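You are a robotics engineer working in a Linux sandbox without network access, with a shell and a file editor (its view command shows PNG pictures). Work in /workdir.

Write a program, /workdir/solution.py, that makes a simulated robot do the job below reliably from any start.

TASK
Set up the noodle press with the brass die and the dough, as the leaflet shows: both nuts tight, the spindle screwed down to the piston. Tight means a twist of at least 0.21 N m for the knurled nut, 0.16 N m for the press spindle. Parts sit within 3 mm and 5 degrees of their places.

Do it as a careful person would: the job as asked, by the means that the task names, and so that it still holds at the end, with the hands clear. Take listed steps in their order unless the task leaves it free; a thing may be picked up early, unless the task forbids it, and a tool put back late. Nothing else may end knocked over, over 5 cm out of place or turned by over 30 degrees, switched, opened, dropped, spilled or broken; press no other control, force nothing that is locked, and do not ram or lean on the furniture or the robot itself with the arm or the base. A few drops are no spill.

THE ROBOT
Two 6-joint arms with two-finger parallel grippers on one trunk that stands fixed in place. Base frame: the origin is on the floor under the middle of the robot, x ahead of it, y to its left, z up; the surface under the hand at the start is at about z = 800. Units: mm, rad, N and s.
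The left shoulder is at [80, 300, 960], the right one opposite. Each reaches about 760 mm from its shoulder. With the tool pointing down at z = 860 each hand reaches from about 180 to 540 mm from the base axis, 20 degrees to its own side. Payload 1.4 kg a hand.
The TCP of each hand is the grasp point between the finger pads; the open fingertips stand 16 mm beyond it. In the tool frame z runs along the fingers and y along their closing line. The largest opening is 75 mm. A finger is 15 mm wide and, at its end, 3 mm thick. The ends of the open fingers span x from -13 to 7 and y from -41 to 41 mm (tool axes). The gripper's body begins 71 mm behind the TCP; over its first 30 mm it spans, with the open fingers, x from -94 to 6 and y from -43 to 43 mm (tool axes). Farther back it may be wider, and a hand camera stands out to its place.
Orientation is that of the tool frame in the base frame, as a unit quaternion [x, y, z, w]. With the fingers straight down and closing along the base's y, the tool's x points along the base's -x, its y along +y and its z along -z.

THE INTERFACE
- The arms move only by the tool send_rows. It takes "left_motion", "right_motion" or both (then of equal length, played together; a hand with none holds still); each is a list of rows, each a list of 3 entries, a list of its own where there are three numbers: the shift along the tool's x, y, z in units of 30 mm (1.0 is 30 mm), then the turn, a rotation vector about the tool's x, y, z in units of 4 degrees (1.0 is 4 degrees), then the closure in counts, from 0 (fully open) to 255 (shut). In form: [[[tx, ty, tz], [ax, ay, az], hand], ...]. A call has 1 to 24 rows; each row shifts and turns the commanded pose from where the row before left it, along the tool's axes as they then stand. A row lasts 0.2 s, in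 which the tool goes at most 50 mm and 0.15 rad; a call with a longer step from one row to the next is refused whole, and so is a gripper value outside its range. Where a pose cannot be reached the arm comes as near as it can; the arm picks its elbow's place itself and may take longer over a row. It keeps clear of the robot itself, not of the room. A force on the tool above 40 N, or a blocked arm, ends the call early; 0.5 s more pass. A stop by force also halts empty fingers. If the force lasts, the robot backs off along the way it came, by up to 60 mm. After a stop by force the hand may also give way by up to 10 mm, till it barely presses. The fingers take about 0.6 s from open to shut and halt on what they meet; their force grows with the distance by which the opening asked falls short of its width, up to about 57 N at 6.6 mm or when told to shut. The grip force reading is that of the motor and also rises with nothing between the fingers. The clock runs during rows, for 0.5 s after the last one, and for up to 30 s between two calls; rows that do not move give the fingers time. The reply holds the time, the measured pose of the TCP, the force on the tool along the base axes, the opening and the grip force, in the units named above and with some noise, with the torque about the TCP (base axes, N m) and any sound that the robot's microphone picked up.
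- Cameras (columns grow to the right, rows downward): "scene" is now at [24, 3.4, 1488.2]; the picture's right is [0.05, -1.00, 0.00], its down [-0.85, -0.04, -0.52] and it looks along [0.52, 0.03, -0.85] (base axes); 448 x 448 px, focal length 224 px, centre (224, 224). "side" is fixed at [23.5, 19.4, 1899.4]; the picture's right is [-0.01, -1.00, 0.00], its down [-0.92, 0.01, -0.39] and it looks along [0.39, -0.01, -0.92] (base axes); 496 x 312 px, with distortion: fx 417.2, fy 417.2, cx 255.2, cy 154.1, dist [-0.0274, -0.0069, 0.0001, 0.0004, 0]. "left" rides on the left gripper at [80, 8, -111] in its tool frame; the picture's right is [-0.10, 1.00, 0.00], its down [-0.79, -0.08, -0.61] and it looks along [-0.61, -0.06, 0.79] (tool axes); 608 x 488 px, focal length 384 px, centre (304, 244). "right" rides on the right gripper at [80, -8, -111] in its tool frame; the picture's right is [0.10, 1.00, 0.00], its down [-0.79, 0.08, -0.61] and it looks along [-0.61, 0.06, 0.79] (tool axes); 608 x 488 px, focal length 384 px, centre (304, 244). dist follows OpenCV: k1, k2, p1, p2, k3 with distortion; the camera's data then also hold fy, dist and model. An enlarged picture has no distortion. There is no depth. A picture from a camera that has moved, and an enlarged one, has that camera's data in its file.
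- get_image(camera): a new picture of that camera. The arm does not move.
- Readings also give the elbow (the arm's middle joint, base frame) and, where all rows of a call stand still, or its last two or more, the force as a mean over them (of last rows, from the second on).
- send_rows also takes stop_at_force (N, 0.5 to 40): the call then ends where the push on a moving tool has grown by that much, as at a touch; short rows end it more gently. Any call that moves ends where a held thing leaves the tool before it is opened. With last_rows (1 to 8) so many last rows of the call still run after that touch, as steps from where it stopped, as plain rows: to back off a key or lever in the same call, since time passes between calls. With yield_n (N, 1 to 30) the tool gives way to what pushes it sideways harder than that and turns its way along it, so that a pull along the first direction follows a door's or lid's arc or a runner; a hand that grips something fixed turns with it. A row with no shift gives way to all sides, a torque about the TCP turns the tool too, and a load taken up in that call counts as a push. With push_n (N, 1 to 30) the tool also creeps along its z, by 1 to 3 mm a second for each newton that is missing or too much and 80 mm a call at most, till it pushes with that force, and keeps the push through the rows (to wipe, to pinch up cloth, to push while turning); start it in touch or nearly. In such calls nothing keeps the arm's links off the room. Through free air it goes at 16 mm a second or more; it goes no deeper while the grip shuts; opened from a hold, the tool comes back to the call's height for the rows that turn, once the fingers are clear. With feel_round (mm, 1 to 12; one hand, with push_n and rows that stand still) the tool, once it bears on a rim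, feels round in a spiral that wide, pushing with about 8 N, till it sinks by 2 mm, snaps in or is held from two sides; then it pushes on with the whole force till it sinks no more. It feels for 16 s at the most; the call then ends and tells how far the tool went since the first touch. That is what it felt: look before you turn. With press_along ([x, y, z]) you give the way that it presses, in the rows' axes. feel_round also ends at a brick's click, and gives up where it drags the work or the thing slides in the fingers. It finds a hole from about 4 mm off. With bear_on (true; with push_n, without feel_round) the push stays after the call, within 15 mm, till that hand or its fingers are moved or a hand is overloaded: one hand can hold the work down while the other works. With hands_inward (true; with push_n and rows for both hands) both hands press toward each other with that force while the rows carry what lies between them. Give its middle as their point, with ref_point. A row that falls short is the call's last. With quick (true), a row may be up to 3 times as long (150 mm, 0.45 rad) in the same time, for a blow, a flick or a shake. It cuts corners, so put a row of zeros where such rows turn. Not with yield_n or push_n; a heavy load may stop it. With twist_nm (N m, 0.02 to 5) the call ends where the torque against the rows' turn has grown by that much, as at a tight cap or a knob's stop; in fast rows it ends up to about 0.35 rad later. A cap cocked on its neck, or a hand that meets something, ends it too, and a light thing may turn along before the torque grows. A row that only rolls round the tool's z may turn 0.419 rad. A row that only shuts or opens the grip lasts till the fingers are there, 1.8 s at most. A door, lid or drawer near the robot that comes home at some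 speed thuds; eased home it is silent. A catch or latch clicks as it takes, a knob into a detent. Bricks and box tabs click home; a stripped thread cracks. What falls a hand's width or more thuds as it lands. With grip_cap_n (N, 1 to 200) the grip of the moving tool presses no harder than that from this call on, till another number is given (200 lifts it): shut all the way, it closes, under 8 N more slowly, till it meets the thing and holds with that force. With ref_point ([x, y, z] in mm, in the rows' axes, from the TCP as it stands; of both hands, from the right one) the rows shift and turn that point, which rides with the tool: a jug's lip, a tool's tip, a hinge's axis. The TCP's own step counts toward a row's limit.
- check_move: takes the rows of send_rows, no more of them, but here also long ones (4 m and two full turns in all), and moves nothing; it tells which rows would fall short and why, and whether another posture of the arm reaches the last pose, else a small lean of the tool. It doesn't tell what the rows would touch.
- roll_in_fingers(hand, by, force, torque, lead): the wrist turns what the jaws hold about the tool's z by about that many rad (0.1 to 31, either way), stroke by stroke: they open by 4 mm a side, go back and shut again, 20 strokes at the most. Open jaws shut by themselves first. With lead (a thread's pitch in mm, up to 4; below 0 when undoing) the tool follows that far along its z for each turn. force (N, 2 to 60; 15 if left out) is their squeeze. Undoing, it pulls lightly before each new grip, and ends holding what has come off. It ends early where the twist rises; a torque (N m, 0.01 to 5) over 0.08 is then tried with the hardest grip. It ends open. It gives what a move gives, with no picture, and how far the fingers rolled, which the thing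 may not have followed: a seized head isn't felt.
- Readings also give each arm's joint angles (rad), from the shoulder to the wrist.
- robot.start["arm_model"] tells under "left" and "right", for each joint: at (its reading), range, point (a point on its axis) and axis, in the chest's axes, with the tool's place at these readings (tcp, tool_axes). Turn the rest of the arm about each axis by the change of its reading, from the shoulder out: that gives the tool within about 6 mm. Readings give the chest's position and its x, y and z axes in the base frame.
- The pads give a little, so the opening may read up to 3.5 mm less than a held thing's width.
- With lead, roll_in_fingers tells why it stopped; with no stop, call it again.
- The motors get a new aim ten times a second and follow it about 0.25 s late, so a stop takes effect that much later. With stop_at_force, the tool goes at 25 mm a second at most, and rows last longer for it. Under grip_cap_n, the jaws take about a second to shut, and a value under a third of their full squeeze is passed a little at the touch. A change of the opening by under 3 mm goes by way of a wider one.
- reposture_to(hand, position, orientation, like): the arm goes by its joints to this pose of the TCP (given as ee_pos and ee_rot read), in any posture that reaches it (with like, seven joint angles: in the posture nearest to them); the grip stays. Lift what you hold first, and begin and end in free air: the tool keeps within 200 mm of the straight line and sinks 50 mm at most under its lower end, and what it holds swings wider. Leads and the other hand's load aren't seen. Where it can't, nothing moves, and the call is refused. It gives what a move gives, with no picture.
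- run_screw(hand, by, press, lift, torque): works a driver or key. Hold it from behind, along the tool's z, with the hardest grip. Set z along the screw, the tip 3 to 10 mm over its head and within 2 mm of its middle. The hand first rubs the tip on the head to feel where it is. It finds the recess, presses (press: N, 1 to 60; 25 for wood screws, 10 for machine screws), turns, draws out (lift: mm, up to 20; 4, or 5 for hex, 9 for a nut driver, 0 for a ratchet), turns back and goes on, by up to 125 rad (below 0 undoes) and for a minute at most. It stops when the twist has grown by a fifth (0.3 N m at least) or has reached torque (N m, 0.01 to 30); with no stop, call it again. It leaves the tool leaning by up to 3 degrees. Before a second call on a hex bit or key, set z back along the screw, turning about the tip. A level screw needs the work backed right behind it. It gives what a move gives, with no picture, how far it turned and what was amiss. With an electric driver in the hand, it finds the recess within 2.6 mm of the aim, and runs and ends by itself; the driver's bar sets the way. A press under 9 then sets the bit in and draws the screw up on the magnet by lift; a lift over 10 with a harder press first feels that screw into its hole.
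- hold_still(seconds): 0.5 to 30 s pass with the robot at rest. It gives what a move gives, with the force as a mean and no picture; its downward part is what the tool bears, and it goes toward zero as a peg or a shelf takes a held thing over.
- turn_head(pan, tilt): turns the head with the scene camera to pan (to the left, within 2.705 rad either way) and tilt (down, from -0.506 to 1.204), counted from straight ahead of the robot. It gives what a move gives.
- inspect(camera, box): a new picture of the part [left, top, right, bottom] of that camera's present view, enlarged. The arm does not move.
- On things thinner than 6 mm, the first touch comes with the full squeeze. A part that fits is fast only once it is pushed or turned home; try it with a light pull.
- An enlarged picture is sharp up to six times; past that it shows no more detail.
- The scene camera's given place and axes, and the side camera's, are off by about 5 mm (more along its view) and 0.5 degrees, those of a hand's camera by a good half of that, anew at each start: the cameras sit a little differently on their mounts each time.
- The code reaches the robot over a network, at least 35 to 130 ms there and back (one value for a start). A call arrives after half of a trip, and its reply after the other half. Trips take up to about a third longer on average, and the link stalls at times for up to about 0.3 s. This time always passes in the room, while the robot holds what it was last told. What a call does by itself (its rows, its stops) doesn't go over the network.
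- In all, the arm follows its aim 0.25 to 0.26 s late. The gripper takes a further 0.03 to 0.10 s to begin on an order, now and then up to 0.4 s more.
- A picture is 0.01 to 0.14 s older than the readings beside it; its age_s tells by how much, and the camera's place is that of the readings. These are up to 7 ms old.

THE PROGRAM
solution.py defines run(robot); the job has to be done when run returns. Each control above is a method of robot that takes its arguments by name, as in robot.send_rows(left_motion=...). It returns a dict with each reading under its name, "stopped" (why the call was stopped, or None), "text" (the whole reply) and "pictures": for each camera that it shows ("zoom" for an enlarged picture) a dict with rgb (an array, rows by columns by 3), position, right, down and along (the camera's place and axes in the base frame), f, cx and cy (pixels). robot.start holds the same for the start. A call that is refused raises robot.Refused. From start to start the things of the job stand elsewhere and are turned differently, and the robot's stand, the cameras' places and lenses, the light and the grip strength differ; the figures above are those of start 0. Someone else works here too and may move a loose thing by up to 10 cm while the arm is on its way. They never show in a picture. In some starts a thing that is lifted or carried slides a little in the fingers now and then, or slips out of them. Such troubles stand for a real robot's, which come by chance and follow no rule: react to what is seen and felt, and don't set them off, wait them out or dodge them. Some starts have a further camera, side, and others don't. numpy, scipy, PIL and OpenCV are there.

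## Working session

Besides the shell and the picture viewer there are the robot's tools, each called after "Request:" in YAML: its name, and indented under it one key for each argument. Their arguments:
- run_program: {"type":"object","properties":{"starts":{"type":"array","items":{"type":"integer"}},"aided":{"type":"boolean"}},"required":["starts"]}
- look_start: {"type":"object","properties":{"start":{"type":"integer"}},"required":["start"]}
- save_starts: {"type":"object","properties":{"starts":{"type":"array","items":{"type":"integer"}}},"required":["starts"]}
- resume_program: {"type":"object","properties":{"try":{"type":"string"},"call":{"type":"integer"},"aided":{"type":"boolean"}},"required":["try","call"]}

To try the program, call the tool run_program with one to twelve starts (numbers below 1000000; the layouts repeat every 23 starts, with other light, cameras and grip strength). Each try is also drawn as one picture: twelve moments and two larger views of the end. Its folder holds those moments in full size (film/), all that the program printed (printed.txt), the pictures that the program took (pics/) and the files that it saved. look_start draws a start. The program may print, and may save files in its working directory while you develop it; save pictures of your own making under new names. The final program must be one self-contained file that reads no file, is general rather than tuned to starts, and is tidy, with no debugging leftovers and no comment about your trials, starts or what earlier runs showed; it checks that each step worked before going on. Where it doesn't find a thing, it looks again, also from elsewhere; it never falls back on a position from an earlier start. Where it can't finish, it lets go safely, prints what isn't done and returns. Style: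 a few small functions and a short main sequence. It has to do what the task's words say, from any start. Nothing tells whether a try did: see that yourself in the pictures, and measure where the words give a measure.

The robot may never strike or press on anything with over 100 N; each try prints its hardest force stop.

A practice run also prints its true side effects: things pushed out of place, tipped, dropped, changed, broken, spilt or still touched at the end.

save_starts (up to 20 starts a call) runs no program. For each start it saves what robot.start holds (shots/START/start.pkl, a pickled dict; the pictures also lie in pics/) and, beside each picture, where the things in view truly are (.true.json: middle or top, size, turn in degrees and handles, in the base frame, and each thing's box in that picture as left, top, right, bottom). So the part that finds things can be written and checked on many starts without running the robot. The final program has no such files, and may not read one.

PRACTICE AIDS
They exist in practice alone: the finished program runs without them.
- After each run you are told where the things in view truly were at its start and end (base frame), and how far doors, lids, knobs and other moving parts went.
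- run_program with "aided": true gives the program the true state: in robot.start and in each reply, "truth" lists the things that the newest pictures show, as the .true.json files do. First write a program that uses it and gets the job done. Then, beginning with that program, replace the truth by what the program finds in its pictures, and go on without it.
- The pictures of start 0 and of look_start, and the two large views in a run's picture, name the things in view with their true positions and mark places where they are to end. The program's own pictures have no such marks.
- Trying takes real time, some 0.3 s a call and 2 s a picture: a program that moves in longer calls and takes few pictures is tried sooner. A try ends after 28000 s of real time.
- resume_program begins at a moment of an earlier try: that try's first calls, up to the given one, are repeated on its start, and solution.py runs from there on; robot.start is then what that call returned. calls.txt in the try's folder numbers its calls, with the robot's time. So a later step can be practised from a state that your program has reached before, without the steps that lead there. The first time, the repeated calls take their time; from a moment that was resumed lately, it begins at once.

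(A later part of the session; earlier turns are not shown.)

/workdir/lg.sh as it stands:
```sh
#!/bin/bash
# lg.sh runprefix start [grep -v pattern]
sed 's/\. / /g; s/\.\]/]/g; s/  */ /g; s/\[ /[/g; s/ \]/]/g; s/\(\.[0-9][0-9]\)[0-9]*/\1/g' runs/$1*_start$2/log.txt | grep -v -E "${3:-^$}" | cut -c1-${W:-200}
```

Request:
run_program:
  starts: [93,94,96,99,100,102,104,106,107,108,109,110]

```text
start 93: the program ran to its end; ended at 956 s after 550 calls; force stops 0; side effects: none; picture: runs/032_start93/film.png
truly, at the start (base frame, mm): press stand middle [441.0, 107.0, 895.0], turned 178.0 degrees; round noodle die middle [268.0, 357.0, 810.0], turned 58.0 degrees; press barrel middle [277.0, 126.0, 842.0], turned -105.0 degrees; rice dough roll middle [216.0, 202.0, 824.0], turned 166.0 degrees; press piston middle [501.0, -14.0, 817.0], turned 120.0 degrees; press yoke middle [306.0, -69.0, 809.0], turned -99.0 degrees; knurled nut middle [467.0, -279.0, 808.0], turned -129.0 degrees; knurled nut middle [331.0, -203.0, 808.0], turned -170.0 degrees; press spindle middle [467.0, -129.0, 854.0], turned -74.0 degrees; dough board middle [410.0, 310.0, 804.0], turned -86.0 degrees; flat noodle die middle [300.0, 205.0, 810.0], turned -90.0 degrees; spindle block middle [467.0, -129.0, 822.0], turned -89.0 degrees; leaflet middle [662.0, 205.0, 933.0], turned -87.0 degrees; steel bowl middle [540.0, -545.0, 830.0], turned 90.0 degrees; tea towel middle [650.0, 568.0, 803.0]; round chopping block middle [420.0, -710.0, 825.0], turned 90.0 degrees
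truly, at the end (base frame, mm): press stand middle [441.0, 107.0, 895.0], turned 178.0 degrees; round noodle die middle [441.0, 107.0, 889.0], turned -95.0 degrees; press barrel middle [441.0, 107.0, 931.0], turned -86.0 degrees; rice dough roll middle [442.0, 107.0, 913.0], turned 75.0 degrees; press piston middle [440.0, 107.0, 954.0], turned 117.0 degrees; press yoke middle [441.0, 107.0, 984.0], turned 178.0 degrees; knurled nut middle [436.0, -240.0, 814.0], turned -42.0 degrees; knurled nut middle [331.0, -203.0, 808.0], turned -170.0 degrees; press spindle middle [467.0, -129.0, 854.0], turned -74.0 degrees; flat noodle die middle [300.0, 205.0, 810.0], turned -90.0 degrees; dough board middle [410.0, 310.0, 804.0], turned -86.0 degrees; spindle block middle [467.0, -129.0, 822.0], turned -89.0 degrees; leaflet middle [662.0, 205.0, 933.0], turned -87.0 degrees
truly, parts that move: shiny gas stove cartridge lid turns from 0 (shut) to 105 (open) degrees: -0 at the start, -0 to -0 on the way, -0 at the end
trouble: the die slipped out
trouble: the left hand finds no free way
trouble: the left hand finds no free way
trouble: the left hand finds no free way
trouble: the left hand finds no free way
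trouble: the left hand finds no free way
trouble: the left hand finds no free way
trouble: the nut slipped out
trouble: no hand can take the nut
trouble: the nut is not where it was
trouble: the nut is not where it was
trouble: the nut is not where it was
trouble: the nut is not where it was
trouble: the nut is not where it was
trouble: the nut is not where it was
not done: nut, second nut, spindle

start 94: the program ran to its end; ended at 1310 s after 492 calls; force stops 0; side effects: none; picture: runs/032_start94/film.png
truly, at the start (base frame, mm): press stand middle [447.0, -24.0, 895.0], turned -110.0 degrees; round noodle die middle [316.0, 290.0, 810.0], turned -86.0 degrees; press barrel middle [300.0, 125.0, 842.0], turned 11.0 degrees; rice dough roll middle [511.0, 278.0, 824.0], turned 124.0 degrees; press piston middle [509.0, 196.0, 817.0], turned 141.0 degrees; press yoke middle [265.0, -19.0, 809.0], turned -85.0 degrees; knurled nut middle [291.0, -157.0, 808.0], turned -92.0 degrees; knurled nut middle [436.0, -303.0, 808.0], turned -118.0 degrees; press spindle middle [470.0, -205.0, 854.0], turned -87.0 degrees; dough board middle [410.0, 310.0, 804.0], turned -86.0 degrees; spindle block middle [469.0, -205.0, 822.0], turned -102.0 degrees; flat noodle die middle [300.0, 205.0, 810.0], turned -90.0 degrees; steel bowl middle [540.0, -545.0, 830.0], turned 90.0 degrees; leaflet middle [696.0, 112.0, 933.0], turned -85.0 degrees; tea towel middle [650.0, 568.0, 803.0]; round chopping block middle [420.0, -710.0, 825.0], turned 90.0 degrees
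truly, at the end (base frame, mm): press stand middle [447.0, -24.0, 895.0], turned -110.0 degrees; round noodle die middle [447.0, -24.0, 889.0], turned 169.0 degrees; press barrel middle [447.0, -25.0, 931.0], turned 28.0 degrees; rice dough roll middle [446.0, -25.0, 913.0], turned 95.0 degrees; press piston middle [446.0, -25.0, 954.0], turned 111.0 degrees; press yoke middle [428.0, -35.0, 983.0], turned -164.0 degrees; knurled nut middle [291.0, -157.0, 808.0], turned -92.0 degrees; knurled nut middle [436.0, -303.0, 808.0], turned -118.0 degrees; press spindle middle [470.0, -205.0, 854.0], turned -87.0 degrees; flat noodle die middle [300.0, 205.0, 810.0], turned -90.0 degrees; dough board middle [410.0, 310.0, 804.0], turned -86.0 degrees; spindle block middle [469.0, -205.0, 822.0], turned -102.0 degrees
trouble: the yoke slipped out
trouble: the yoke is not where it was
trouble: the yoke is not where it was
trouble: the yoke cannot be found
trouble: the yoke cannot be found
trouble: the yoke cannot be found
trouble: the yoke cannot be found
trouble: the yoke cannot be found
not done: yoke, nut, second nut, spindle

start 96: the program ran to its end; ended at 1998 s after 1054 calls; force stops 1, the hardest at 40 N; side effects: none; picture: runs/032_start96/film.png
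truly, at the start (base frame, mm): press stand middle [437.0, -30.0, 895.0], turned -105.0 degrees; round noodle die middle [353.0, 343.0, 810.0], turned -136.0 degrees; press barrel middle [584.0, 105.0, 842.0], turned 63.0 degrees; rice dough roll middle [461.0, 224.0, 832.0], turned -88.0 degrees; press piston middle [520.0, 356.0, 817.0], turned -31.0 degrees; press yoke middle [346.0, -308.0, 809.0], turned 81.0 degrees; knurled nut middle [390.0, -186.0, 808.0], turned 68.0 degrees; knurled nut middle [288.0, 83.0, 808.0], turned -48.0 degrees; press spindle middle [630.0, -157.0, 854.0], turned -84.0 degrees; flat noodle die middle [350.0, 205.0, 810.0], turned -90.0 degrees; dough board middle [445.0, 197.0, 804.0], turned -75.0 degrees; spindle block middle [630.0, -157.0, 822.0], turned -99.0 degrees; steel bowl middle [590.0, -545.0, 830.0], turned 90.0 degrees; leaflet middle [761.0, 136.0, 933.0], turned -83.0 degrees; tea towel middle [700.0, 568.0, 803.0]; round chopping block middle [470.0, -710.0, 825.0], turned 90.0 degrees
truly, at the end (base frame, mm): press stand middle [437.0, -30.0, 895.0], turned -106.0 degrees; round noodle die middle [436.0, -30.0, 889.0], turned 170.0 degrees; press barrel middle [436.0, -30.0, 931.0], turned 27.0 degrees; rice dough roll middle [437.0, -31.0, 913.0], turned -88.0 degrees; press piston middle [436.0, -29.0, 954.0], turned -83.0 degrees; press yoke middle [436.0, -30.0, 984.0], turned 75.0 degrees; knurled nut middle [418.0, -95.0, 991.0], turned 12.0 degrees; knurled nut middle [455.0, 35.0, 991.0], turned -50.0 degrees; press spindle middle [436.0, -30.0, 1015.0], turned -35.0 degrees; flat noodle die middle [350.0, 205.0, 810.0], turned -90.0 degrees; dough board middle [445.0, 197.0, 804.0], turned -75.0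 degrees
truly, parts that move: shiny gas stove cartridge lid turns from 0 (shut) to 105 (open) degrees: -0 at the start, -0 to -0 on the way, -0 at the end
trouble: the die is not where it was
trouble: the yoke slipped out
the nut is tight: the twist read 0.53 N m
the second nut is tight: the twist read 0.51 N m
the spindle is tight: the twist read 0.52 N m

start 99: the program ran to its end; ended at 1922 s after 1030 calls; force stops 0; side effects: none; picture: runs/032_start99/film.png
truly, at the start (base frame, mm): press stand middle [527.0, -120.0, 895.0], turned 20.0 degrees; round noodle die middle [440.0, 293.0, 810.0], turned 18.0 degrees; press barrel middle [426.0, 208.0, 842.0], turned -100.0 degrees; rice dough roll middle [639.0, 80.0, 824.0], turned -105.0 degrees; press piston middle [505.0, 60.0, 817.0], turned 152.0 degrees; press yoke middle [501.0, -339.0, 809.0], turned 97.0 degrees; knurled nut middle [369.0, -109.0, 808.0], turned 8.0 degrees; knurled nut middle [377.0, -412.0, 808.0], turned -133.0 degrees; press spindle middle [649.0, -366.0, 854.0], turned -103.0 degrees; dough board middle [510.0, 160.0, 804.0], turned -86.0 degrees; flat noodle die middle [400.0, 55.0, 810.0], turned -90.0 degrees; round chopping block middle [520.0, -860.0, 825.0], turned 90.0 degrees; steel bowl middle [640.0, -695.0, 830.0], turned 90.0 degrees; tea towel middle [750.0, 418.0, 803.0]; spindle block middle [649.0, -366.0, 822.0], turned -118.0 degrees
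truly, at the end (base frame, mm): press stand middle [527.0, -120.0, 895.0], turned 19.0 degrees; round noodle die middle [527.0, -120.0, 889.0], turned -52.0 degrees; press barrel middle [527.0, -121.0, 931.0], turned -179.0 degrees; rice dough roll middle [527.0, -121.0, 913.0], turned -124.0 degrees; press piston middle [528.0, -121.0, 954.0], turned 133.0 degrees; press yoke middle [527.0, -120.0, 984.0], turned -160.0 degrees; knurled nut middle [591.0, -97.0, 991.0], turned -81.0 degrees; knurled nut middle [463.0, -143.0, 991.0], turned -139.0 degrees; press spindle middle [527.0, -120.0, 1015.0], turned -52.0 degrees; dough board middle [510.0, 160.0, 804.0], turned -86.0 degrees; flat noodle die middle [400.0, 55.0, 810.0], turned -90.0 degrees
truly, parts that move: shiny gas stove cartridge lid turns from 0 (shut) to 105 (open) degrees: -0 at the start, -0 to -0 on the way, -0 at the end
the nut is tight: the twist read 0.50 N m
the second nut is tight: the twist read 0.58 N m
the spindle is tight: the twist read 0.90 N m

start 100: the program ran to its end; ended at 1682 s after 967 calls; force stops 0; side effects: none; picture: runs/032_start100/film.png
truly, at the start (base frame, mm): press stand middle [433.0, -30.0, 895.0], turned 0.0 degrees; round noodle die middle [257.0, 334.0, 810.0], turned -122.0 degrees; press barrel middle [495.0, 105.0, 842.0], turned -79.0 degrees; rice dough roll middle [386.0, 333.0, 824.0], turned 94.0 degrees; press piston middle [419.0, 132.0, 817.0], turned -93.0 degrees; press yoke middle [304.0, -229.0, 809.0], turned 77.0 degrees; knurled nut middle [487.0, -449.0, 808.0], turned -146.0 degrees; knurled nut middle [604.0, -374.0, 808.0], turned -39.0 degrees; press spindle middle [479.0, -291.0, 854.0],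 turned -40.0 degrees; dough board middle [410.0, 210.0, 804.0], turned -86.0 degrees; flat noodle die middle [300.0, 105.0, 810.0], turned -90.0 degrees; steel bowl middle [540.0, -645.0, 830.0], turned 90.0 degrees; round chopping block middle [420.0, -810.0, 825.0], turned 90.0 degrees; tea towel middle [650.0, 468.0, 803.0]; spindle block middle [479.0, -291.0, 822.0], turned -55.0 degrees; chilli powder jar lid middle [600.0, -815.0, 864.0], turned 110.0 degrees
truly, at the end (base frame, mm): press stand middle [432.0, -31.0, 895.0], turned -2.0 degrees; round noodle die middle [431.0, -31.0, 889.0], turned -167.0 degrees; press barrel middle [431.0, -31.0, 931.0], turned -99.0 degrees; rice dough roll middle [430.0, -31.0, 913.0], turned 41.0 degrees; press piston middle [432.0, -32.0, 954.0], turned -91.0 degrees; press yoke middle [432.0, -31.0, 984.0], turned 178.0 degrees; knurled nut middle [364.0, -29.0, 991.0], turned -135.0 degrees; knurled nut middle [500.0, -33.0, 991.0], turned -52.0 degrees; press spindle middle [432.0, -31.0, 1015.0], turned -31.0 degrees; spindle block middle [477.0, -290.0, 822.0], turned -55.0 degrees; flat noodle die middle [300.0, 105.0, 810.0], turned -90.0 degrees; dough board middle [410.0, 210.0, 804.0], turned -86.0 degrees
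truly, parts that move: shiny gas stove cartridge lid turns from 0 (shut) to 105 (open) degrees: -0 at the start, -0 to -0 on the way, -0 at the end
trouble: the die slipped out
trouble: the piston is not where it was
the nut is tight: the twist read 0.55 N m
the second nut is tight: the twist read 0.50 N m
trouble: the spindle slipped out
the spindle is tight: the twist read 0.75 N m

start 102: the program ran to its end; ended at 1708 s after 887 calls; force stops 0; side effects: none; picture: runs/032_start102/film.png
truly, at the start (base frame, mm): press stand middle [556.0, -4.0, 895.0], turned -81.0 degrees; round noodle die middle [350.0, 364.0, 810.0], turned 67.0 degrees; press barrel middle [477.0, 145.0, 842.0], turned -96.0 degrees; rice dough roll middle [576.0, 213.0, 824.0], turned 39.0 degrees; press piston middle [406.0, 134.0, 817.0], turned 91.0 degrees; press yoke middle [426.0, -250.0, 809.0], turned -71.0 degrees; knurled nut middle [342.0, -8.0, 808.0], turned -37.0 degrees; knurled nut middle [407.0, 67.0, 808.0], turned -55.0 degrees; press spindle middle [612.0, -190.0, 854.0], turned -72.0 degrees; flat noodle die middle [400.0, 205.0, 810.0], turned -90.0 degrees; dough board middle [510.0, 310.0, 804.0], turned -86.0 degrees; spindle block middle [612.0, -190.0, 822.0], turned -87.0 degrees; steel bowl middle [640.0, -545.0, 830.0], turned 90.0 degrees; leaflet middle [809.0, 134.0, 933.0], turned -103.0 degrees; round chopping block middle [520.0, -710.0, 825.0], turned 90.0 degrees
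truly, at the end (base frame, mm): press stand middle [556.0, -4.0, 895.0], turned -81.0 degrees; round noodle die middle [556.0, -4.0, 889.0], turned -15.0 degrees; press barrel middle [557.0, -4.0, 931.0], turned -78.0 degrees; rice dough roll middle [556.0, -4.0, 913.0], turned 2.0 degrees; press piston middle [557.0, -4.0, 954.0], turned 66.0 degrees; press yoke middle [555.0, -3.0, 984.0], turned -81.0 degrees; knurled nut middle [566.0, -71.0, 991.0], turned -111.0 degrees; knurled nut middle [546.0, 63.0, 991.0], turned -104.0 degrees; press spindle middle [612.0, -190.0, 854.0], turned -72.0 degrees; flat noodle die middle [400.0, 205.0, 810.0], turned -90.0 degrees; dough board middle [510.0, 310.0, 804.0], turned -86.0 degrees; spindle block middle [612.0, -190.0, 822.0], turned -87.0 degrees
the nut is tight: the twist read 0.66 N m
the second nut is tight: the twist read 0.58 N m
trouble: the spindle is not where it was
trouble: the spindle is not where it was
trouble: the spindle is not where it was
trouble: the spindle is not where it was
trouble: the spindle is not where it was
trouble: the spindle is not where it was
trouble: the spindle is not where it was
trouble: the spindle is not where it was
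not done: spindle

start 104: the program ran to its end; ended at 2748 s after 1175 calls; force stops 0; side effects: none; picture: runs/032_start104/film.png
truly, at the start (base frame, mm): press stand middle [504.0, 50.0, 895.0], turned 64.0 degrees; round noodle die middle [321.0, 1.0, 810.0], turned -88.0 degrees; press barrel middle [545.0, 223.0, 842.0], turned 82.0 degrees; rice dough roll middle [314.0, 113.0, 824.0], turned -147.0 degrees; press piston middle [372.0, 355.0, 817.0], turned 76.0 degrees; press yoke middle [361.0, -162.0, 809.0], turned 149.0 degrees; knurled nut middle [443.0, -336.0, 808.0], turned -72.0 degrees; knurled nut middle [286.0, -277.0, 808.0], turned -124.0 degrees; press spindle middle [597.0, -203.0, 854.0], turned -83.0 degrees; dough board middle [460.0, 310.0, 804.0], turned -86.0 degrees; flat noodle die middle [350.0, 205.0, 810.0], turned -90.0 degrees; spindle block middle [597.0, -203.0, 822.0], turned -98.0 degrees; steel bowl middle [590.0, -545.0, 830.0], turned 90.0 degrees; leaflet middle [742.0, 158.0, 933.0], turned -86.0 degrees; tea towel middle [700.0, 568.0, 803.0]
truly, at the end (base frame, mm): press stand middle [479.0, 82.0, 895.0], turned 27.0 degrees; round noodle die middle [479.0, 82.0, 889.0], turned -110.0 degrees; press barrel middle [479.0, 82.0, 931.0], turned 30.0 degrees; rice dough roll middle [477.0, 81.0, 913.0], turned -179.0 degrees; press piston middle [479.0, 82.0, 954.0], turned 43.0 degrees; press yoke middle [478.0, 83.0, 984.0], turned -153.0 degrees; knurled nut middle [419.0, 51.0, 991.0], turned -112.0 degrees; knurled nut middle [540.0, 113.0, 991.0], turned -158.0 degrees; press spindle middle [478.0, 83.0, 1015.0], turned -64.0 degrees; flat noodle die middle [350.0, 205.0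, 810.0], turned -90.0 degrees; dough board middle [460.0, 310.0, 804.0], turned -86.0 degrees; spindle block middle [593.0, -204.0, 822.0], turned -98.0 degrees
truly, parts that move: shiny gas stove cartridge lid turns from 0 (shut) to 105 (open) degrees: -0 at the start, -0 to -0 on the way, -0 at the end
trouble: the dough is not where it was
the nut is tight: the twist read 0.49 N m
trouble: the left hand finds no free way
trouble: the left hand finds no free way
the second nut is tight: the twist read 0.57 N m
trouble: the spindle or the stand is not where it was
trouble: no hand can take the spindle
trouble: no hand can take the spindle
trouble: no hand can take the spindle
trouble: the spindle cannot be found
trouble: the spindle cannot be found
trouble: no hand can take the spindle
trouble: the spindle is not where it was
not done: spindle

start 106: the program ran to its end; ended at 1767 s after 970 calls; force stops 0; side effects: none; picture: runs/032_start106/film.png
truly, at the start (base frame, mm): press stand middle [531.0, 100.0, 895.0], turned -91.0 degrees; round noodle die middle [366.0, 374.0, 810.0], turned -148.0 degrees; press barrel middle [398.0, 88.0, 842.0], turned 150.0 degrees; rice dough roll middle [586.0, 315.0, 824.0], turned -127.0 degrees; press piston middle [394.0, -1.0, 817.0], turned -120.0 degrees; press yoke middle [414.0, -200.0, 809.0], turned 104.0 degrees; knurled nut middle [332.0, -77.0, 808.0], turned -148.0 degrees; knurled nut middle [347.0, -289.0, 808.0], turned -91.0 degrees; press spindle middle [558.0, -169.0, 854.0], turned -63.0 degrees; flat noodle die middle [400.0, 205.0, 810.0], turned -90.0 degrees; dough board middle [510.0, 310.0, 804.0], turned -86.0 degrees; spindle block middle [558.0, -169.0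, 822.0], turned -78.0 degrees; steel bowl middle [640.0, -545.0, 830.0], turned 90.0 degrees; leaflet middle [795.0, 137.0, 933.0], turned -70.0 degrees; round chopping block middle [520.0, -710.0, 825.0], turned 90.0 degrees
truly, at the end (base frame, mm): press stand middle [536.0, 97.0, 895.0], turned -87.0 degrees; round noodle die middle [536.0, 97.0, 889.0], turned 119.0 degrees; press barrel middle [535.0, 97.0, 931.0], turned 143.0 degrees; rice dough roll middle [534.0, 97.0, 913.0], turned -140.0 degrees; press piston middle [535.0, 96.0, 954.0], turned -110.0 degrees; press yoke middle [536.0, 96.0, 984.0], turned 93.0 degrees; knurled nut middle [533.0, 165.0, 991.0], turned -171.0 degrees; knurled nut middle [540.0, 29.0, 991.0], turned -169.0 degrees; press spindle middle [536.0, 96.0, 1015.0], turned -23.0 degrees; flat noodle die middle [400.0, 205.0, 810.0], turned -90.0 degrees; spindle block middle [554.0, -170.0, 822.0], turned -74.0 degrees; dough board middle [510.0, 310.0, 804.0], turned -86.0 degrees
trouble: the piston is not where it was
the nut is tight: the twist read 0.54 N m
the second nut is tight: the twist read 0.50 N m
trouble: the right hand cannot reach
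the spindle is tight: the twist read 0.87 N m

start 107: the simulator could not run this start; take another

start 108: the program ran to its end; ended at 1665 s after 896 calls; force stops 0; side effects: none; picture: runs/032_start108/film.png
truly, at the start (base frame, mm): press stand middle [448.0, 50.0, 895.0], turned 178.0 degrees; round noodle die middle [436.0, 206.0, 810.0], turned -65.0 degrees; press barrel middle [498.0, 390.0, 842.0], turned -71.0 degrees; rice dough roll middle [403.0, 419.0, 824.0], turned 60.0 degrees; press piston middle [415.0, -90.0, 817.0], turned -132.0 degrees; press yoke middle [303.0, -217.0, 809.0], turned 74.0 degrees; knurled nut middle [291.0, 29.0, 808.0], turned 92.0 degrees; knurled nut middle [314.0, -46.0, 808.0], turned 169.0 degrees; press spindle middle [527.0, -171.0, 854.0], turned -69.0 degrees; dough board middle [410.0, 310.0, 804.0], turned -86.0 degrees; flat noodle die middle [300.0, 205.0, 810.0], turned -90.0 degrees; spindle block middle [527.0, -171.0, 822.0], turned -84.0 degrees; leaflet middle [658.0, 173.0, 933.0], turned -88.0 degrees; steel bowl middle [540.0, -545.0, 830.0], turned 90.0 degrees; tea towel middle [650.0, 568.0, 803.0]
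truly, at the end (base frame, mm): press stand middle [449.0, 49.0, 895.0], turned 178.0 degrees; round noodle die middle [449.0, 49.0, 889.0], turned -77.0 degrees; press barrel middle [448.0, 50.0, 931.0], turned -112.0 degrees; rice dough roll middle [447.0, 51.0, 913.0], turned 6.0 degrees; press piston middle [449.0, 51.0, 954.0], turned -123.0 degrees; press yoke middle [448.0, 49.0, 984.0], turned 178.0 degrees; knurled nut middle [381.0, 51.0, 991.0], turned 52.0 degrees; knurled nut middle [517.0, 47.0, 991.0], turned 139.0 degrees; press spindle middle [448.0, 49.0, 1015.0], turned -32.0 degrees; flat noodle die middle [300.0, 205.0, 810.0], turned -90.0 degrees; dough board middle [410.0, 310.0, 804.0], turned -86.0 degrees; spindle block middle [527.0, -171.0, 822.0], turned -84.0 degrees
truly, parts that move: shiny gas stove cartridge lid turns from 0 (shut) to 105 (open) degrees: -0 at the start, -0 to -0 on the way, -0 at the end
the nut is tight: the twist read 0.63 N m
the second nut is tight: the twist read 0.50 N m
the spindle is tight: the twist read 0.50 N m

start 109: the program ran to its end; ended at 1862 s after 919 calls; force stops 0; side effects: none; picture: runs/032_start109/film.png
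truly, at the start (base frame, mm): press stand middle [471.0, -12.0, 895.0], turned -105.0 degrees; round noodle die middle [341.0, 248.0, 810.0], turned -166.0 degrees; press barrel middle [577.0, 138.0, 842.0], turned -86.0 degrees; rice dough roll middle [545.0, 225.0, 824.0], turned 179.0 degrees; press piston middle [429.0, 164.0, 817.0], turned -54.0 degrees; press yoke middle [395.0, -341.0, 809.0], turned 123.0 degrees; knurled nut middle [316.0, -33.0, 808.0], turned 10.0 degrees; knurled nut middle [411.0, -197.0, 808.0], turned -20.0 degrees; press spindle middle [491.0, -177.0, 854.0], turned -81.0 degrees; dough board middle [460.0, 260.0, 804.0], turned -86.0 degrees; spindle block middle [491.0, -177.0, 822.0], turned -96.0 degrees; flat noodle die middle [350.0, 155.0, 810.0], turned -90.0 degrees; steel bowl middle [590.0, -595.0, 830.0], turned 90.0 degrees; tea towel middle [700.0, 518.0, 803.0]; leaflet middle [739.0, 28.0, 933.0], turned -90.0 degrees
truly, at the end (base frame, mm): press stand middle [472.0, -12.0, 895.0], turned -105.0 degrees; round noodle die middle [472.0, -13.0, 889.0], turned 99.0 degrees; press barrel middle [472.0, -13.0, 931.0], turned -168.0 degrees; rice dough roll middle [474.0, -14.0, 913.0], turned 180.0 degrees; press piston middle [473.0, -12.0, 954.0], turned -70.0 degrees; press yoke middle [472.0, -12.0, 984.0], turned 75.0 degrees; knurled nut middle [489.0, 53.0, 991.0], turned -18.0 degrees; knurled nut middle [454.0, -78.0, 991.0], turned -65.0 degrees; press spindle middle [472.0, -12.0, 1015.0], turned -31.0 degrees; flat noodle die middle [350.0, 155.0, 810.0], turned -90.0 degrees; dough board middle [460.0, 260.0, 804.0], turned -86.0 degrees; spindle block middle [488.0, -178.0, 822.0], turned -96.0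 degrees
trouble: the barrel is not where it was
the nut is tight: the twist read 0.56 N m
the second nut is tight: the twist read 0.52 N m
the spindle is tight: the twist read 0.83 N m

start 110: the program ran to its end; ended at 1840 s after 985 calls; force stops 0; side effects: none; picture: runs/032_start110/film.png
truly, at the start (base frame, mm): press stand middle [467.0, 61.0, 895.0], turned 61.0 degrees; round noodle die middle [260.0, 8.0, 810.0], turned -76.0 degrees; press barrel middle [512.0, 236.0, 842.0], turned 33.0 degrees; rice dough roll middle [225.0, 131.0, 824.0], turned -164.0 degrees; press piston middle [311.0, -81.0, 817.0], turned -157.0 degrees; press yoke middle [266.0, -220.0, 809.0], turned -59.0 degrees; knurled nut middle [413.0, -150.0, 808.0], turned 96.0 degrees; knurled nut middle [354.0, -405.0, 808.0], turned -25.0 degrees; press spindle middle [607.0, -200.0, 854.0], turned -100.0 degrees; dough board middle [410.0, 260.0, 804.0], turned -86.0 degrees; flat noodle die middle [300.0, 155.0, 810.0], turned -90.0 degrees; spindle block middle [607.0, -200.0, 822.0], turned -115.0 degrees; steel bowl middle [540.0, -595.0, 830.0], turned 90.0 degrees; tea towel middle [650.0, 518.0, 803.0]; leaflet middle [717.0, 111.0, 933.0], turned -82.0 degrees
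truly, at the end (base frame, mm): press stand middle [467.0, 61.0, 895.0], turned 61.0 degrees; round noodle die middle [467.0, 61.0, 889.0], turned -95.0 degrees; press barrel middle [467.0, 61.0, 931.0], turned 13.0 degrees; rice dough roll middle [469.0, 61.0, 913.0], turned -142.0 degrees; press piston middle [468.0, 62.0, 954.0], turned -124.0 degrees; press yoke middle [466.0, 61.0, 984.0], turned 61.0 degrees; knurled nut middle [500.0, 121.0, 991.0], turned 77.0 degrees; knurled nut middle [434.0, 2.0, 991.0], turned 25.0 degrees; press spindle middle [466.0, 61.0, 1015.0], turned -22.0 degrees; flat noodle die middle [300.0, 155.0, 810.0], turned -90.0 degrees; dough board middle [410.0, 260.0, 804.0], turned -86.0 degrees; spindle block middle [603.0, -201.0, 822.0], turned -115.0 degrees
truly, parts that move: shiny gas stove cartridge lid turns from 0 (shut) to 105 (open) degrees: -0 at the start, -0 to -0 on the way, -0 at the end
trouble: the dough is not where it was
the nut is tight: the twist read 0.50 N m
the second nut is tight: the twist read 0.48 N m
the spindle is tight: the twist read 0.57 N m
```

```bash
cd /workdir; W=170 ./lg.sh 032 102 | sed -n '/DONE second nut/,$p' | head -60
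```

```text
 1423 #741 DONE second nut [-0.1 0.1 182.1] tilt 0.0
 1423 #741 CHECKPOINT spindle_741
 1429 #752 SURVEY 2s unknown []
 1429 #752 PLAN spindle 0.61 right 60 
 1429 #753 fit 220 l f383 stand+ q 0.43 own 0.53 z 1.4 [2.5 -0.6 -1.1] [2.2 -0.4 -1]
 1436 #754 grip 75 -> 74.7 0.0 F [0.2 -0.4 -0.2]
 1440 #757 fit 221 r f383 spindle q 0.15 own 0.15 z 1.2 [0 0 0]
 1440 #757 PRINT trouble: the spindle is not where it was
 1442 #758 grip 75 -> 74.7 0.0 F [0.1 0.4 0.4]
 1448 #761 CHECKPOINT spindle_761
 1448 #770 SURVEY 35s spindle 49 [607 -198] spindle 33 [612 -248] unknown []
 1448 #770 PLAN spindle 0.25 right 60 
 1448 #771 fit 222 l f383 stand+ q 0.44 own 0.53 z 1.3 [-0.4 0.3 0] [-0.3 0.2 0]
 1483 #772 grip 75 -> 74.7 0.0 F [-0.4 -0.2 0.2]
 1487 #775 fit 223 r f383 spindle q 0.17 own 0.17 z 1.2 [0 0 0]
 1487 #775 PRINT trouble: the spindle is not where it was
 1489 #776 grip 75 -> 74.7 0.1 F [-0.1 -0.3 0.2]
 1495 #779 CHECKPOINT spindle_779
 1495 #788 SURVEY 32s spindle 49 [607 -198] spindle 34 [612 -248] unknown []
 1495 #788 PLAN spindle 0.15 right 60 
 1495 #789 fit 224 l f383 stand+ q 0.45 own 0.52 z 2.3 [-0.6 0.3 0.1] [-0.6 0.3 0.1]
 1530 #790 grip 75 -> 74.7 0.0 F [0 0.5 0.4]
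 1534 #793 fit 225 r f383 spindle q 0.16 own 0.16 z 1.0 [0 0 0]
 1534 #793 PRINT trouble: the spindle is not where it was
 1536 #794 grip 75 -> 74.7 0.1 F [0.1 -0.6 0.1]
 1542 #797 CHECKPOINT spindle_797
 1542 #806 SURVEY 34s spindle 49 [606 -198] spindle 34 [612 -248] unknown []
 1542 #806 PLAN spindle 0.09 right 60 
 1542 #807 fit 226 l f383 stand+ q 0.44 own 0.52 z 1.7 [-0.4 0.2 0] [-0.3 0.2 0]
 1577 #808 grip 75 -> 74.7 0.0 F [1.3 0.2 -0.6]
 1581 #811 fit 227 r f383 spindle q 0.11 own 0.11 z 0.6 [0 0 0]
 1581 #811 PRINT trouble: the spindle is not where it was
 1583 #812 grip 75 -> 74.7 0.0 F [-0.8 -0.1 -0.1]
 1590 #815 CHECKPOINT spindle_815
 1590 #824 SURVEY 34s spindle 49 [607 -198] spindle 34 [612 -248] unknown []
 1590 #824 PLAN spindle 0.05 right 60 
 1590 #825 fit 228 l f383 stand+ q 0.45 own 0.54 z 1.1 [-0.1 0.1 -0] [-0.1 0.1 -0]
 1622 #826 grip 75 -> 74.7 0.0 F [-0.2 0 -0.8]
 1627 #829 fit 229 r f383 spindle q 0.14 own 0.14 z 0.7 [0 0 0]
 1627 #829 PRINT trouble: the spindle is not where it was
 1629 #830 grip 75 -> 74.7 0.0 F [0.7 0.7 -0.2]
 1635 #833 CHECKPOINT spindle_833
 1635 #842 SURVEY 6s spindle 51 [606 -198] unknown []
 1635 #842 PLAN spindle 0.03 right 60 
 1635 #843 fit 230 l f383 stand+ q 0.45 own 0.54 z 1.2 [-0.2 0.1 -0] [-0.2 0.1 -0]
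 1646 #844 grip 75 -> 74.7 0.1 F [-0.6 0.6 -0.3]
 1651 #847 fit 231 r f383 spindle q 0.20 own 0.20 z 0.9 [0 0 0]
 1651 #847 PRINT trouble: the spindle is not where it was
 1653 #848 grip 75 -> 74.7 0.1 F [0.1 -0.3 0.6]
 1659 #851 CHECKPOINT spindle_851
 1659 #860 SURVEY 7s spindle 51 [607 -198] unknown []
 1659 #860 PLAN spindle 0.02 right 60 
 1659 #861 fit 232 l f383 stand+ q 0.46 own 0.54 z 0.9 [-0.1 0.1 -0] [-0.1 0.1 -0]
 1669 #862 grip 75 -> 74.7 0.0 F [0.2 0.3 -0.5]
 1673 #865 fit 233 r f383 spindle q 0.16 own 0.16 z 0.7 [0 0 0]
 1673 #865 PRINT trouble: the spindle is not where it was
 1675 #866 grip 75 -> 74.7 0.0 F [-0.1 -0.5 0.4]
 1681 #869 CHECKPOINT spindle_869
 1681 #878 SURVEY 9s spindle 50 [607 -198] unknown []
 1681 #878 PLAN spindle 0.01 right 60 
```

```bash
cd /workdir; W=150 ./lg.sh 032 104 | sed -n '/DONE second nut/,$p' | head -170
```

```text
 1448 #769 DONE second nut [0.4 -0.3 181.9] tilt 0.0
 1448 #769 CHECKPOINT spindle_769
 1454 #780 SURVEY 2s unknown []
 1454 #780 PLAN spindle 0.61 right 60 
 1454 #781 fit 218 l f383 stand+ q 0.56 own 0.69 z 1.0 [0.4 -0.3 -0.1] [0.2 -0.3 -0.1]
 1460 #782 grip 75 -> 74.7 0.1 F [0 0.6 0.4]
 1465 #785 fit 219 r f383 spindle q 0.45 own 0.45 z 1.7W [-1.2 -1.6 7.5] [-0.8]
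 1469 #788 fit 220 r f383 spindle q 0.46 own 0.46 z 1.1W [0.8 0 -2.4] [0.6 0.6]
 1474 #790 line_up 2 4.2 -> 1.6
 1474 #791 fit 221 r f383 spindle q 0.41 own 0.41 z 0.8 [-0.4 0.2 -0.1] [0.9]
 1477 #792 lower 1 [2 -0.1 1.8]
 1477 #793 fit 222 r f383 spindle q 0.38 own 0.38 z 1.6 [-0.2 -1.3 -0.2] [-23.5]
 1479 #794 grip 60 -> 59.8 0.0 F [-2 0.8 0.4]
 1480 #795 grip 0 -> 55.3 54.6 F [-1.3 -0.3 3.1]
 1483 #797 fit 223 r f383 spindle q 0.58 own 0.58 z 1.2 [0.2 0.9 -0.8] [-0.9 -0.2 0.2 7.6]
 1488 #799 lower 0 [-10.3 -2 -1.1]
 1488 #800 fit 224 r f383 spindle+ q 0.59 own 0.60 z 0.7W [0.6 -2 -3.6] [0.1 -0.1 -0.1] [-3.7 -0.8 -0.8 -0.9 -0.9 -0.8 21.2]
 1488 #801 fit 225 s f1261 spindle+ q 0.55 own 0.36 z 1.7 [0.6 -0.4 -0.3] [0.1 0.1 -0.2] [0 -0.4 -0.5 -1.4 -22.9]
 1488 #802 fit 226 l f1573 spindle+ q 0.47 own 0.49 z 1.5 [1.5 -1 0.9] [-0.4 0.2 -0] [-0.8 -1.5 -3.5 -2 -3.2 4.5 -2.6]
 1497 #804 lower 0 [-4 -2.5 -2.1]
 1497 #805 fit 227 r f383 spindle+ q 0.41 own 0.62 z 3.2 [-0.2 0.1 -0.6] [-2.7 1.4 1.4] [-12.4 1 -0.4 -0.2 -0.1 -0.4]
 1497 #806 fit 228 s f1261 spindle+ q 0.57 own 0.36 z 1.4 [-1 -0.4 0.1] [0 0 -0.1] [-0.2 -0.8 -0.6 -0.5 0.1]
 1497 #807 fit 229 l f1971 spindle+ q 0.55 own 0.59 z 3.1W [-1.3 1.6 1.2] [-1 0.4 0.5] [-0.1 0.8 -10.4 0.8 1.1 4.1 2.6]
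 1511 #810 line_up 3 5.4 -> 0.7
 1511 #811 fit 230 r f383 spindle+ q 0.48 own 0.53 z 4.0 [0.1 -0.4 0.3] [2.5 -0.3 0.9] [0.4 -0.1 -0.2 -0.2 -0.4]
 1511 #812 fit 231 s f1261 spindle+ q 0.59 own 0.49 z 1.4W [-0.5 -0.2 0.1] [-0 0 -0] [-0.2 -0.1 -0.2 -0.1 0.2]
 1511 #813 fit 232 l f1992 spindle+ q 0.56 own 0.74 z 1.4 [-1 -1.6 -0.2] [0.1 0.1 0.1] [-0.5 -0.2 -0.1 -0.2 0 7.6 -0.1 -3.7]
 1518 #814 line_up 1 1.8 -> 0.4
 1518 #815 fit 233 r f383 spindle+ q 0.54 own 0.73 z 1.4 [-0.3 2 -2.8] [0 0.5 0.7] [-9.4 0.4 0 0.2 0.1 -0.4 21.4]
 1518 #816 fit 234 s f1261 spindle+ q 0.59 own 0.37 z 1.3 [-2.9 -1.2 0.6] [-0 -0 -0] [-0.1 -1 -0.6 -0.2]
 1518 #817 fit 235 l f1960 spindle+ q 0.48 own 0.50 z 2.9 [-0.5 0.1 -0.3] [0 0.1 0.2] [1.1 1.2 -9.7 -9 0.9 2.1 -0.1]
 1518 #817 HOVER [-0.5 0.1 192.9] tilt 0.7
 1527 #818 rise -8.6 did -2.1 [-0.4 -0.5 1]
 1530 #819 swing 10 did -29 M 0.10 
 1532 #820 rise 20.0 did 1.8 [5 3.7 -5]
 1532 #821 fit 236 r f383 spindle+ q 0.39 own 0.65 z 2.0 [-0.2 1.3 -4.4] [1.2 2.5 2.3] [0.8 0.8 0.8 0.8 -0.1 1]
 1532 #822 fit 237 s f1278 spindle+ q 0.58 own 0.21 z 0.6 [-0.4 -0.4 0.2] [0 0 -0] [-1.2 -1.1 -1 -1 1.1]
 1532 #823 fit 238 l f1971 spindle+ q 0.55 own 0.51 z 1.0W [1.1 -2.1 -0.2] [-0.2 0.1 0.2] [-3.1 -2.6 -2.1 -1.8 -1.4 -0.9 1.4]
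 1542 #825 grip 75 -> 75.1 0.0 F [1.3 -0.9 -0.7]
 1542 #825 level 189.11
 1544 #827 fit 239 r f383 spindle+ q 0.44 own 0.44 z 1.0 [-0.5 0.8 0.2] [-0.3 0.4 0.3] [1 1.7]
 1544 #828 fit 240 s f1261 spindle+ q 0.60 own 0.43 z 0.6 [-0 0 0.1] [-0 -0 -0] [0.2 -0.5 -0.8 -0.6 -0.9 -0.5 -0.5 -2]
 1544 #829 fit 241 l f2011 spindle+ q 0.52 own 0.54 z 2.4 [-0.4 0.8 -0.2] [-0.3 -0.1 -0.1] [0.8 1 1.2 1.2 0.9 0.9 1.6 0.4]
 1544 #829 STROKES right [68 80 -10]
 1544 #829 level 190.16
 1550 #830 grip 75 -> 75.1 0.0 F [-0.2 -0.4 -1.3]
 1553 #833 fit 242 r f383 spindle+ q 0.46 own 0.46 z 1.7W [0.1 0.9 0.2] [0.1 0.4 0.2] [-0.4 0.2]
 1553 #834 fit 243 s f1261 spindle+ q 0.60 own 0.24 z 0.5 [-0 -0 -0.1] [-0 -0 0] [0.6 -0.2 -0.2 0.1 0.1 0.2 0.6 1.9]
 1553 #835 fit 244 l f1971 spindle+ q 0.48 own 0.21 z 2.2 [-1.2 -1.8 -0] [-0 -0.1 0.1] [0.2 0.5 0.6 -12.1 -0.2 0 3.5 -0.6]
 1560 #836 line_up 1 5.8 -> 1.0
 1560 #837 fit 245 r f383 spindle+ q 0.50 own 0.50 z 1.1 [-0.4 -0.7 -0.4] [-0.3 -0.3 -0.5] [0.7 1.1]
 1560 #838 fit 246 s f1261 spindle+ q 0.61 own 0.15 z 0.4 [0 -0 -0] [-0 -0 0] [0.1 -0.1 -0.4 -0.4 -0.2 -0.2 2.2 1.8]
 1560 #839 fit 247 l f1950 spindle+ q 0.50 own 0.25 z 1.5 [-0 0.1 0.1] [-0.1 -0 0.1] [-0.1 0.2 0.4 -12.8 -6.3 -0.4 5 -1.1]
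 1568 #840 lower 1 [1.3 0.1 0.7]
 1568 #841 fit 248 r f383 spindle+ q 0.39 own 0.36 z 2.7 [-0.2 0.3 -0.4] [0.8 -1.6 -1.4] [0 0 1 0.9 -0.1 0.9]
 1568 #842 fit 249 s f1261 spindle+ q 0.60 own 0.00 z 0.4 [0 0 -0] [-0 -0 -0] []
 1568 #843 fit 250 l f1960 spindle+ q 0.53 own 0.22 z 1.9W [-0.9 -1.3 -0.2] [-0 -0.1 0.3] [0.4 0.5 0.6 -10.6 0 0 2.3 -0.9]
 1577 #844 grip 0 -> 55.3 53.6 F [-1.1 -0.7 -0.5]
 1580 #845 swing 3 did -42 M 0.13 
 1580 #846 grip 75 -> 75.1 0.1 F [-2 -3.7 -1.7]
 1580 #846 level 188.41
 1584 #848 fit 251 r f383 spindle+ q 0.32 own 0.33 z 3.1 [-1.5 2.5 0.7] [-0.7 1 0.8] []
 1584 #849 fit 252 s f1278 spindle+ q 0.60 own 0.00 z 0.4 [-0 0 0] [-0 -0 0] [15.2]
 1584 #850 fit 253 l f1808 spindle+ q 0.47 own 0.30 z 1.2W [-1.1 1.8 1] [-0 -0 0.2] [1.9 2.4 3 -5.5 3.6 4.2 3.1]
 1584 #850 lower 0 [0.6 0.3 -0.9]
 1593 #851 grip 0 -> 15.3 53.9 F [-3.6 -1.6 -0.4]
 1596 #852 swing 11 did -65 M 0.06 
 1597 #853 grip 75 -> 75.2 0.1 F [-2.5 -2.3 -1.9]
 1597 #853 level 189.97
 1601 #855 fit 254 r f383 spindle+ q 0.46 own 0.48 z 1.4 [0.5 -0.4 0] [0.3 -0 0.1] [-1 -0.8]
 1601 #856 fit 255 s f1261 spindle+ q 0.60 own 0.43 z 1.9 [0.1 0.2 0.3] [-0 -0 0] [0.1 0.1 -0.8]
 1601 #857 fit 256 l f1881 spindle+ q 0.60 own 0.44 z 1.5W [0.1 -0.3 0.3] [-0.1 -0.1 0.2] [0.2 0.6 0.6 -10.8 -0.5 0.1]
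 1601 #857 lower 0 [-0.6 -1.2 2.8]
 1609 #858 grip 0 -> 55.8 54.2 F [-3.8 -1.7 0.5]
 1613 #859 swing 13 did -96 M 0.06 
 1614 #860 grip 75 -> 74.7 0.0 F [-2.1 -2.6 -1.7]
 1614 #860 level 187.86
 1618 #862 fit 257 r f383 spindle+ q 0.44 own 0.48 z 1.5 [-0.3 0.3 -0] [-0.2 0.1 -0.1] [-1.2]
 1618 #863 fit 258 s f1261 spindle+ q 0.60 own 0.29 z 1.1 [-0.3 -0 -0] [-0 -0 0] [0.5 0.4]
 1618 #864 fit 259 l f1808 spindle+ q 0.52 own 0.50 z 1.2W [-1.7 -0.5 -0] [0.1 0 0.2] [1.1 1.4 1.8 -8.3 -7.8 2.4 3.2 1.6]
 1618 #864 lower 0 [0.2 0.4 1.5]
 1626 #865 grip 0 -> 15.0 54.0 F [-4.2 -2.2 0.3]
 1630 #866 swing 11 did -80 M 0.10 
 1631 #867 grip 75 -> 75.1 0.0 F [-1.3 -4 -1.1]
 1631 #867 level 185.72
 1635 #869 fit 260 r f383 spindle+ q 0.49 own 0.64 z 1.5W [0.2 1.5 -0.3] [-0.1 0.4 -0.6] [-0.2]
 1635 #870 fit 261 s f1278 spindle+ q 0.61 own 0.42 z 1.4W [-0.2 0.8 0.8] [-0 -0 0.1] [0.2 0.8 -0.4]
 1635 #871 fit 262 l f1896 spindle+ q 0.59 own 0.45 z 0.7 [0.1 0.3 0] [-0 -0 0] [0.2 0.4 0.4 0.6 -9.2 0.4 1.8]
 1635 #871 lower 0 [-0.3 1 -0.6]
 1643 #872 grip 0 -> 55.9 53.9 F [-4 -1.3 -0.5]
 1647 #873 swing 13 did -87 M 0.08 
 1649 #874 grip 75 -> 74.6 0.0 F [-0.8 0.1 0]
 1649 #874 level 184.86
 1653 #876 fit 263 r f383 spindle+ q 0.42 own 0.41 z 1.4 [0.2 0.7 -0.1] [0.5 0.1 -0.3] [1.4 -0.6 -0.6]
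 1653 #877 fit 264 s f1261 spindle+ q 0.62 own 0.46 z 0.9 [0 -0.1 -0.1] [-0 -0 0] [0 0.1 -0.4]
 1653 #878 fit 265 l f1866 spindle+ q 0.63 own 0.71 z 1.1W [-0.7 -0.8 -0.1] [0 -0.1 0.2] [0.5 0.2 0.6 -10.9 -0.1 0]
 1653 #878 lower 0 [0.9 -0.3 1.7]
 1661 #879 grip 0 -> 15.3 53.3 F [-3.7 -1.2 -0.2]
 1665 #880 swing 14 did -92 M 0.07 
 1667 #881 grip 75 -> 74.8 0.0 F [0.7 -0.1 1.1]
 1667 #881 level 183.42
 1671 #883 fit 266 r f383 spindle+ q 0.45 own 0.50 z 1.3 [0 0.5 -0.3] [-0.1 0 -0.4] [4 -0.6 -0.6]
 1671 #884 fit 267 s f1261 spindle+ q 0.62 own 0.48 z 1.1W [-0.1 -0.3 0.2] [-0 -0 0] [0.1 0.5 0]
 1671 #885 fit 268 l f1881 spindle+ q 0.60 own 0.45 z 1.1W [-0 0.3 0.2] [0 -0 0.1] [0 0.4 0.5 -6.3 -0.4 0.1]
 1671 #885 lower 0 [-0.8 -0.1 -1.1]
 1679 #886 grip 0 -> 55.4 53.7 F [-4.3 -1 0.3]
 1684 #887 swing 13 did -92 M 0.07 
 1685 #888 grip 75 -> 75.4 0.1 F [-0.8 -1.2 -0.6]
 1685 #888 level 182.97
 1689 #890 fit 269 r f383 spindle+ q 0.38 own 0.40 z 1.4 [-0.3 0.6 0.1] [-0.4 0.2 0.1] [0.5 -0.2]
 1689 #891 fit 270 s f1261 spindle+ q 0.63 own 0.56 z 1.1W [-0.5 0.3 0.1] [-0 -0 0.1] [0.5 0.6 0.2]
 1689 #892 fit 271 l f1851 spindle+ q 0.64 own 0.77 z 1.0W [-1 -0.7 -0.1] [0 -0.1 0.2] [-0.1 0.4 0.5 -8.6 0.2]
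 1689 #892 lower 0 [0.2 -0.5 -0.7]
 1697 #893 grip 0 -> 15.3 53.9 F [-2.8 -1.3 0.5]
 1702 #894 swing 14 did -85 M 0.07 
 1703 #895 grip 75 -> 74.5 0.1 F [0.2 -0.8 0.8]
 1703 #895 level 180.94
 1707 #897 fit 272 r f383 spindle+ q 0.41 own 0.46 z 2.4W [0.4 1.4 -0.6] [0.6 0 -0.4] [3.5]
 1707 #898 fit 273 s f1261 spindle+ q 0.63 own 0.61 z 1.9W [0.3 0.2 1] [-0 -0 0] [-0.9 -0.5 -0.6]
 1707 #899 fit 274 l f1896 spindle+ q 0.59 own 0.37 z 1.5 [0.3 0.2 0.2] [-0 -0 0] [0.8 0.4 0.4 0.6 -12.4 -9.9 0.1]
 1707 #899 lower 0 [-0.5 1.4 -0.5]
 1715 #900 grip 0 -> 56.3 54.2 F [-2.6 -1.1 -0.2]
 1719 #901 swing 14 did -97 M 0.04 
 1721 #902 grip 75 -> 75.0 0.0 F [-1.1 -1.5 -0.1]
 1721 #902 level 180.36
 1724 #904 fit 275 r f383 spindle+ q 0.43 own 0.56 z 1.2 [0.2 0.5 0.2] [0 0.1 0.2] [-0.2 -0.5]
 1724 #905 fit 276 s f1261 spindle+ q 0.64 own 0.58 z 0.9 [-0.2 -0 -0] [-0 -0 0] [0.1 0.4 -0.4]
 1724 #906 fit 277 l f1851 spindle+ q 0.64 own 0.80 z 1.1W [-0.9 -0.8 -0.2] [0 -0.1 0.2] [0.5 0.4 0.5 -10.7 -9.8 0 0.2]
 1724 #906 lower 0 [1 -0.6 -0.1]
 1732 #907 grip 0 -> 15.6 53.7 F [-3.6 -1.1 0.5]
 1736 #908 swing 13 did -84 M 0.06 
 1737 #909 grip 75 -> 75.1 0.1 F [-3.2 -4.5 -1.2]
 1737 #909 level 178.45
 1741 #911 fit 278 r f383 spindle+ q 0.43 own 0.49 z 1.6 [0.3 0.6 -0.1] [0.4 0 -0.2] [-0.5 -0.5 7.9]
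 1741 #912 fit 279 s f1261 spindle+ q 0.62 own 0.59 z 1.0W [-0.2 0.7 0.4] [-0 -0 0.1] [0.2 0.2 0.4]
 1741 #913 fit 280 l f1891 spindle+ q 0.61 own 0.52 z 1.1W [0.5 0.8 0.3] [0 -0 0] [-0.2 0.1 -10.3 -10.6 -0.4]
 1741 #913 lower 0 [-0.6 -0.5 -0.4]
 1749 #914 grip 0 -> 55.4 54.3 F [-4 -0.9 0.2]
 1753 #915 swing 13 did -93 M 0.03 
 1755 #916 grip 75 -> 75.1 0.1 F [-0.2 -0.3 -0.2]
 1755 #916 level 177.99
 1759 #918 fit 281 r f383 spindle+ q 0.40 own 0.59 z 0.9W [0.7 0.4 0.4] [0.2 -0.1 0.3] [-2.5 0.6]
 1759 #919 fit 282 s f1261 spindle+ q 0.62 own 0.46 z 0.6 [0.2 0 0.1] [-0 -0 0] [0.6 0.5]
 1759 #920 fit 283 l f1835 spindle+ q 0.57 own 0.19 z 0.7 [-0.3 0.1 -0.1] [-0 -0 0] [1.1 0.6 1 -11.4 1.2 2]
 1759 #920 lower 0 [0.7 -0.4 -0.9]
 1766 #921 grip 0 -> 15.4 54.5 F [-3.3 -1.7 0.6]
 1770 #922 swing 13 did -85 M 0.07 
 1772 #923 grip 75 -> 74.8 0.1 F [-1 -1 -0.2]
 1772 #923 level 177.13
 1776 #925 fit 284 r f383 spindle+ q 0.45 own 0.55 z 1.8W [-1.5 0.3 -0.8] [0.5 0.4 -0.5] [7.2 2.4]
 1776 #926 fit 285 s f1261 spindle+ q 0.61 own 0.25 z 0.8 [0.2 0.2 0.2] [-0 -0 0]
 1776 #927 fit 286 l f1854 spindle+ q 0.62 own 0.59 z 0.9W [-1.4 1.2 0.4] [-0.1 0 0.2] [2.1 1.9 1.6 1.9 2.2 2.2 2.1 2.4]
 1776 #927 lower 0 [0.6 0.9 1.8]
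 1784 #928 grip 0 -> 55.7 53.4 F [-4.2 -0.9 -0.1]
 1788 #929 swing 14 did -94 M 0.07 
 1790 #930 grip 75 -> 74.4 0.1 F [0 -0.8 -0.2]
 1790 #930 level 175.97
 1794 #932 fit 287 r f383 spindle+ q 0.38 own 0.22 z 1.9 [0.2 -0.5 -0.3] [0.1 -0 -0.2] [6.8 0 0.5]
 1794 #933 fit 288 s f1261 spindle+ q 0.63 own 0.28 z 1.3 [0 -0.1 -0.1] [-0 -0 0]
 1794 #934 fit 289 l f1891 spindle+ q 0.60 own 0.58 z 0.9 [0.2 -0.1 -0.1] [0 -0 -0] [0.2 -11.4 -4.7]
 1794 #934 lower 0 [-0.5 0.2 -0.5]
 1800 #935 grip 0 -> 15.6 54.2 F [-4.1 0.3 0.1]
 1805 #936 swing 14 did -94 M 0.07 
 1807 #937 grip 75 -> 74.8 0.0 F [0.4 -0.9 -0.3]
 1807 #937 level 174.41
 1810 #939 fit 290 r f383 spindle+ q 0.37 own 0.53 z 1.4 [0.1 -0.4 -0.4] [0.2 -0 -0.3] [0.5 0.1 8.4]
 1810 #940 fit 291 s f1278 spindle+ q 0.62 own 0.52 z 1.7 [0.1 0.1 0.4] [-0 -0 0] [0 -0.1]
 1810 #941 fit 292 l f1891 spindle+ q 0.59 own 0.45 z 1.4 [-0.3 -0 -0.1] [-0.1 -0.1 0] [0.2 0.2 0.4 -8.7 -9.8 -0.1]
 1810 #941 lower 0 [-0.7 -0.9 -0.1]
 1816 #942 grip 0 -> 55.9 54.0 F [-2.9 -0.5 0.3]
```

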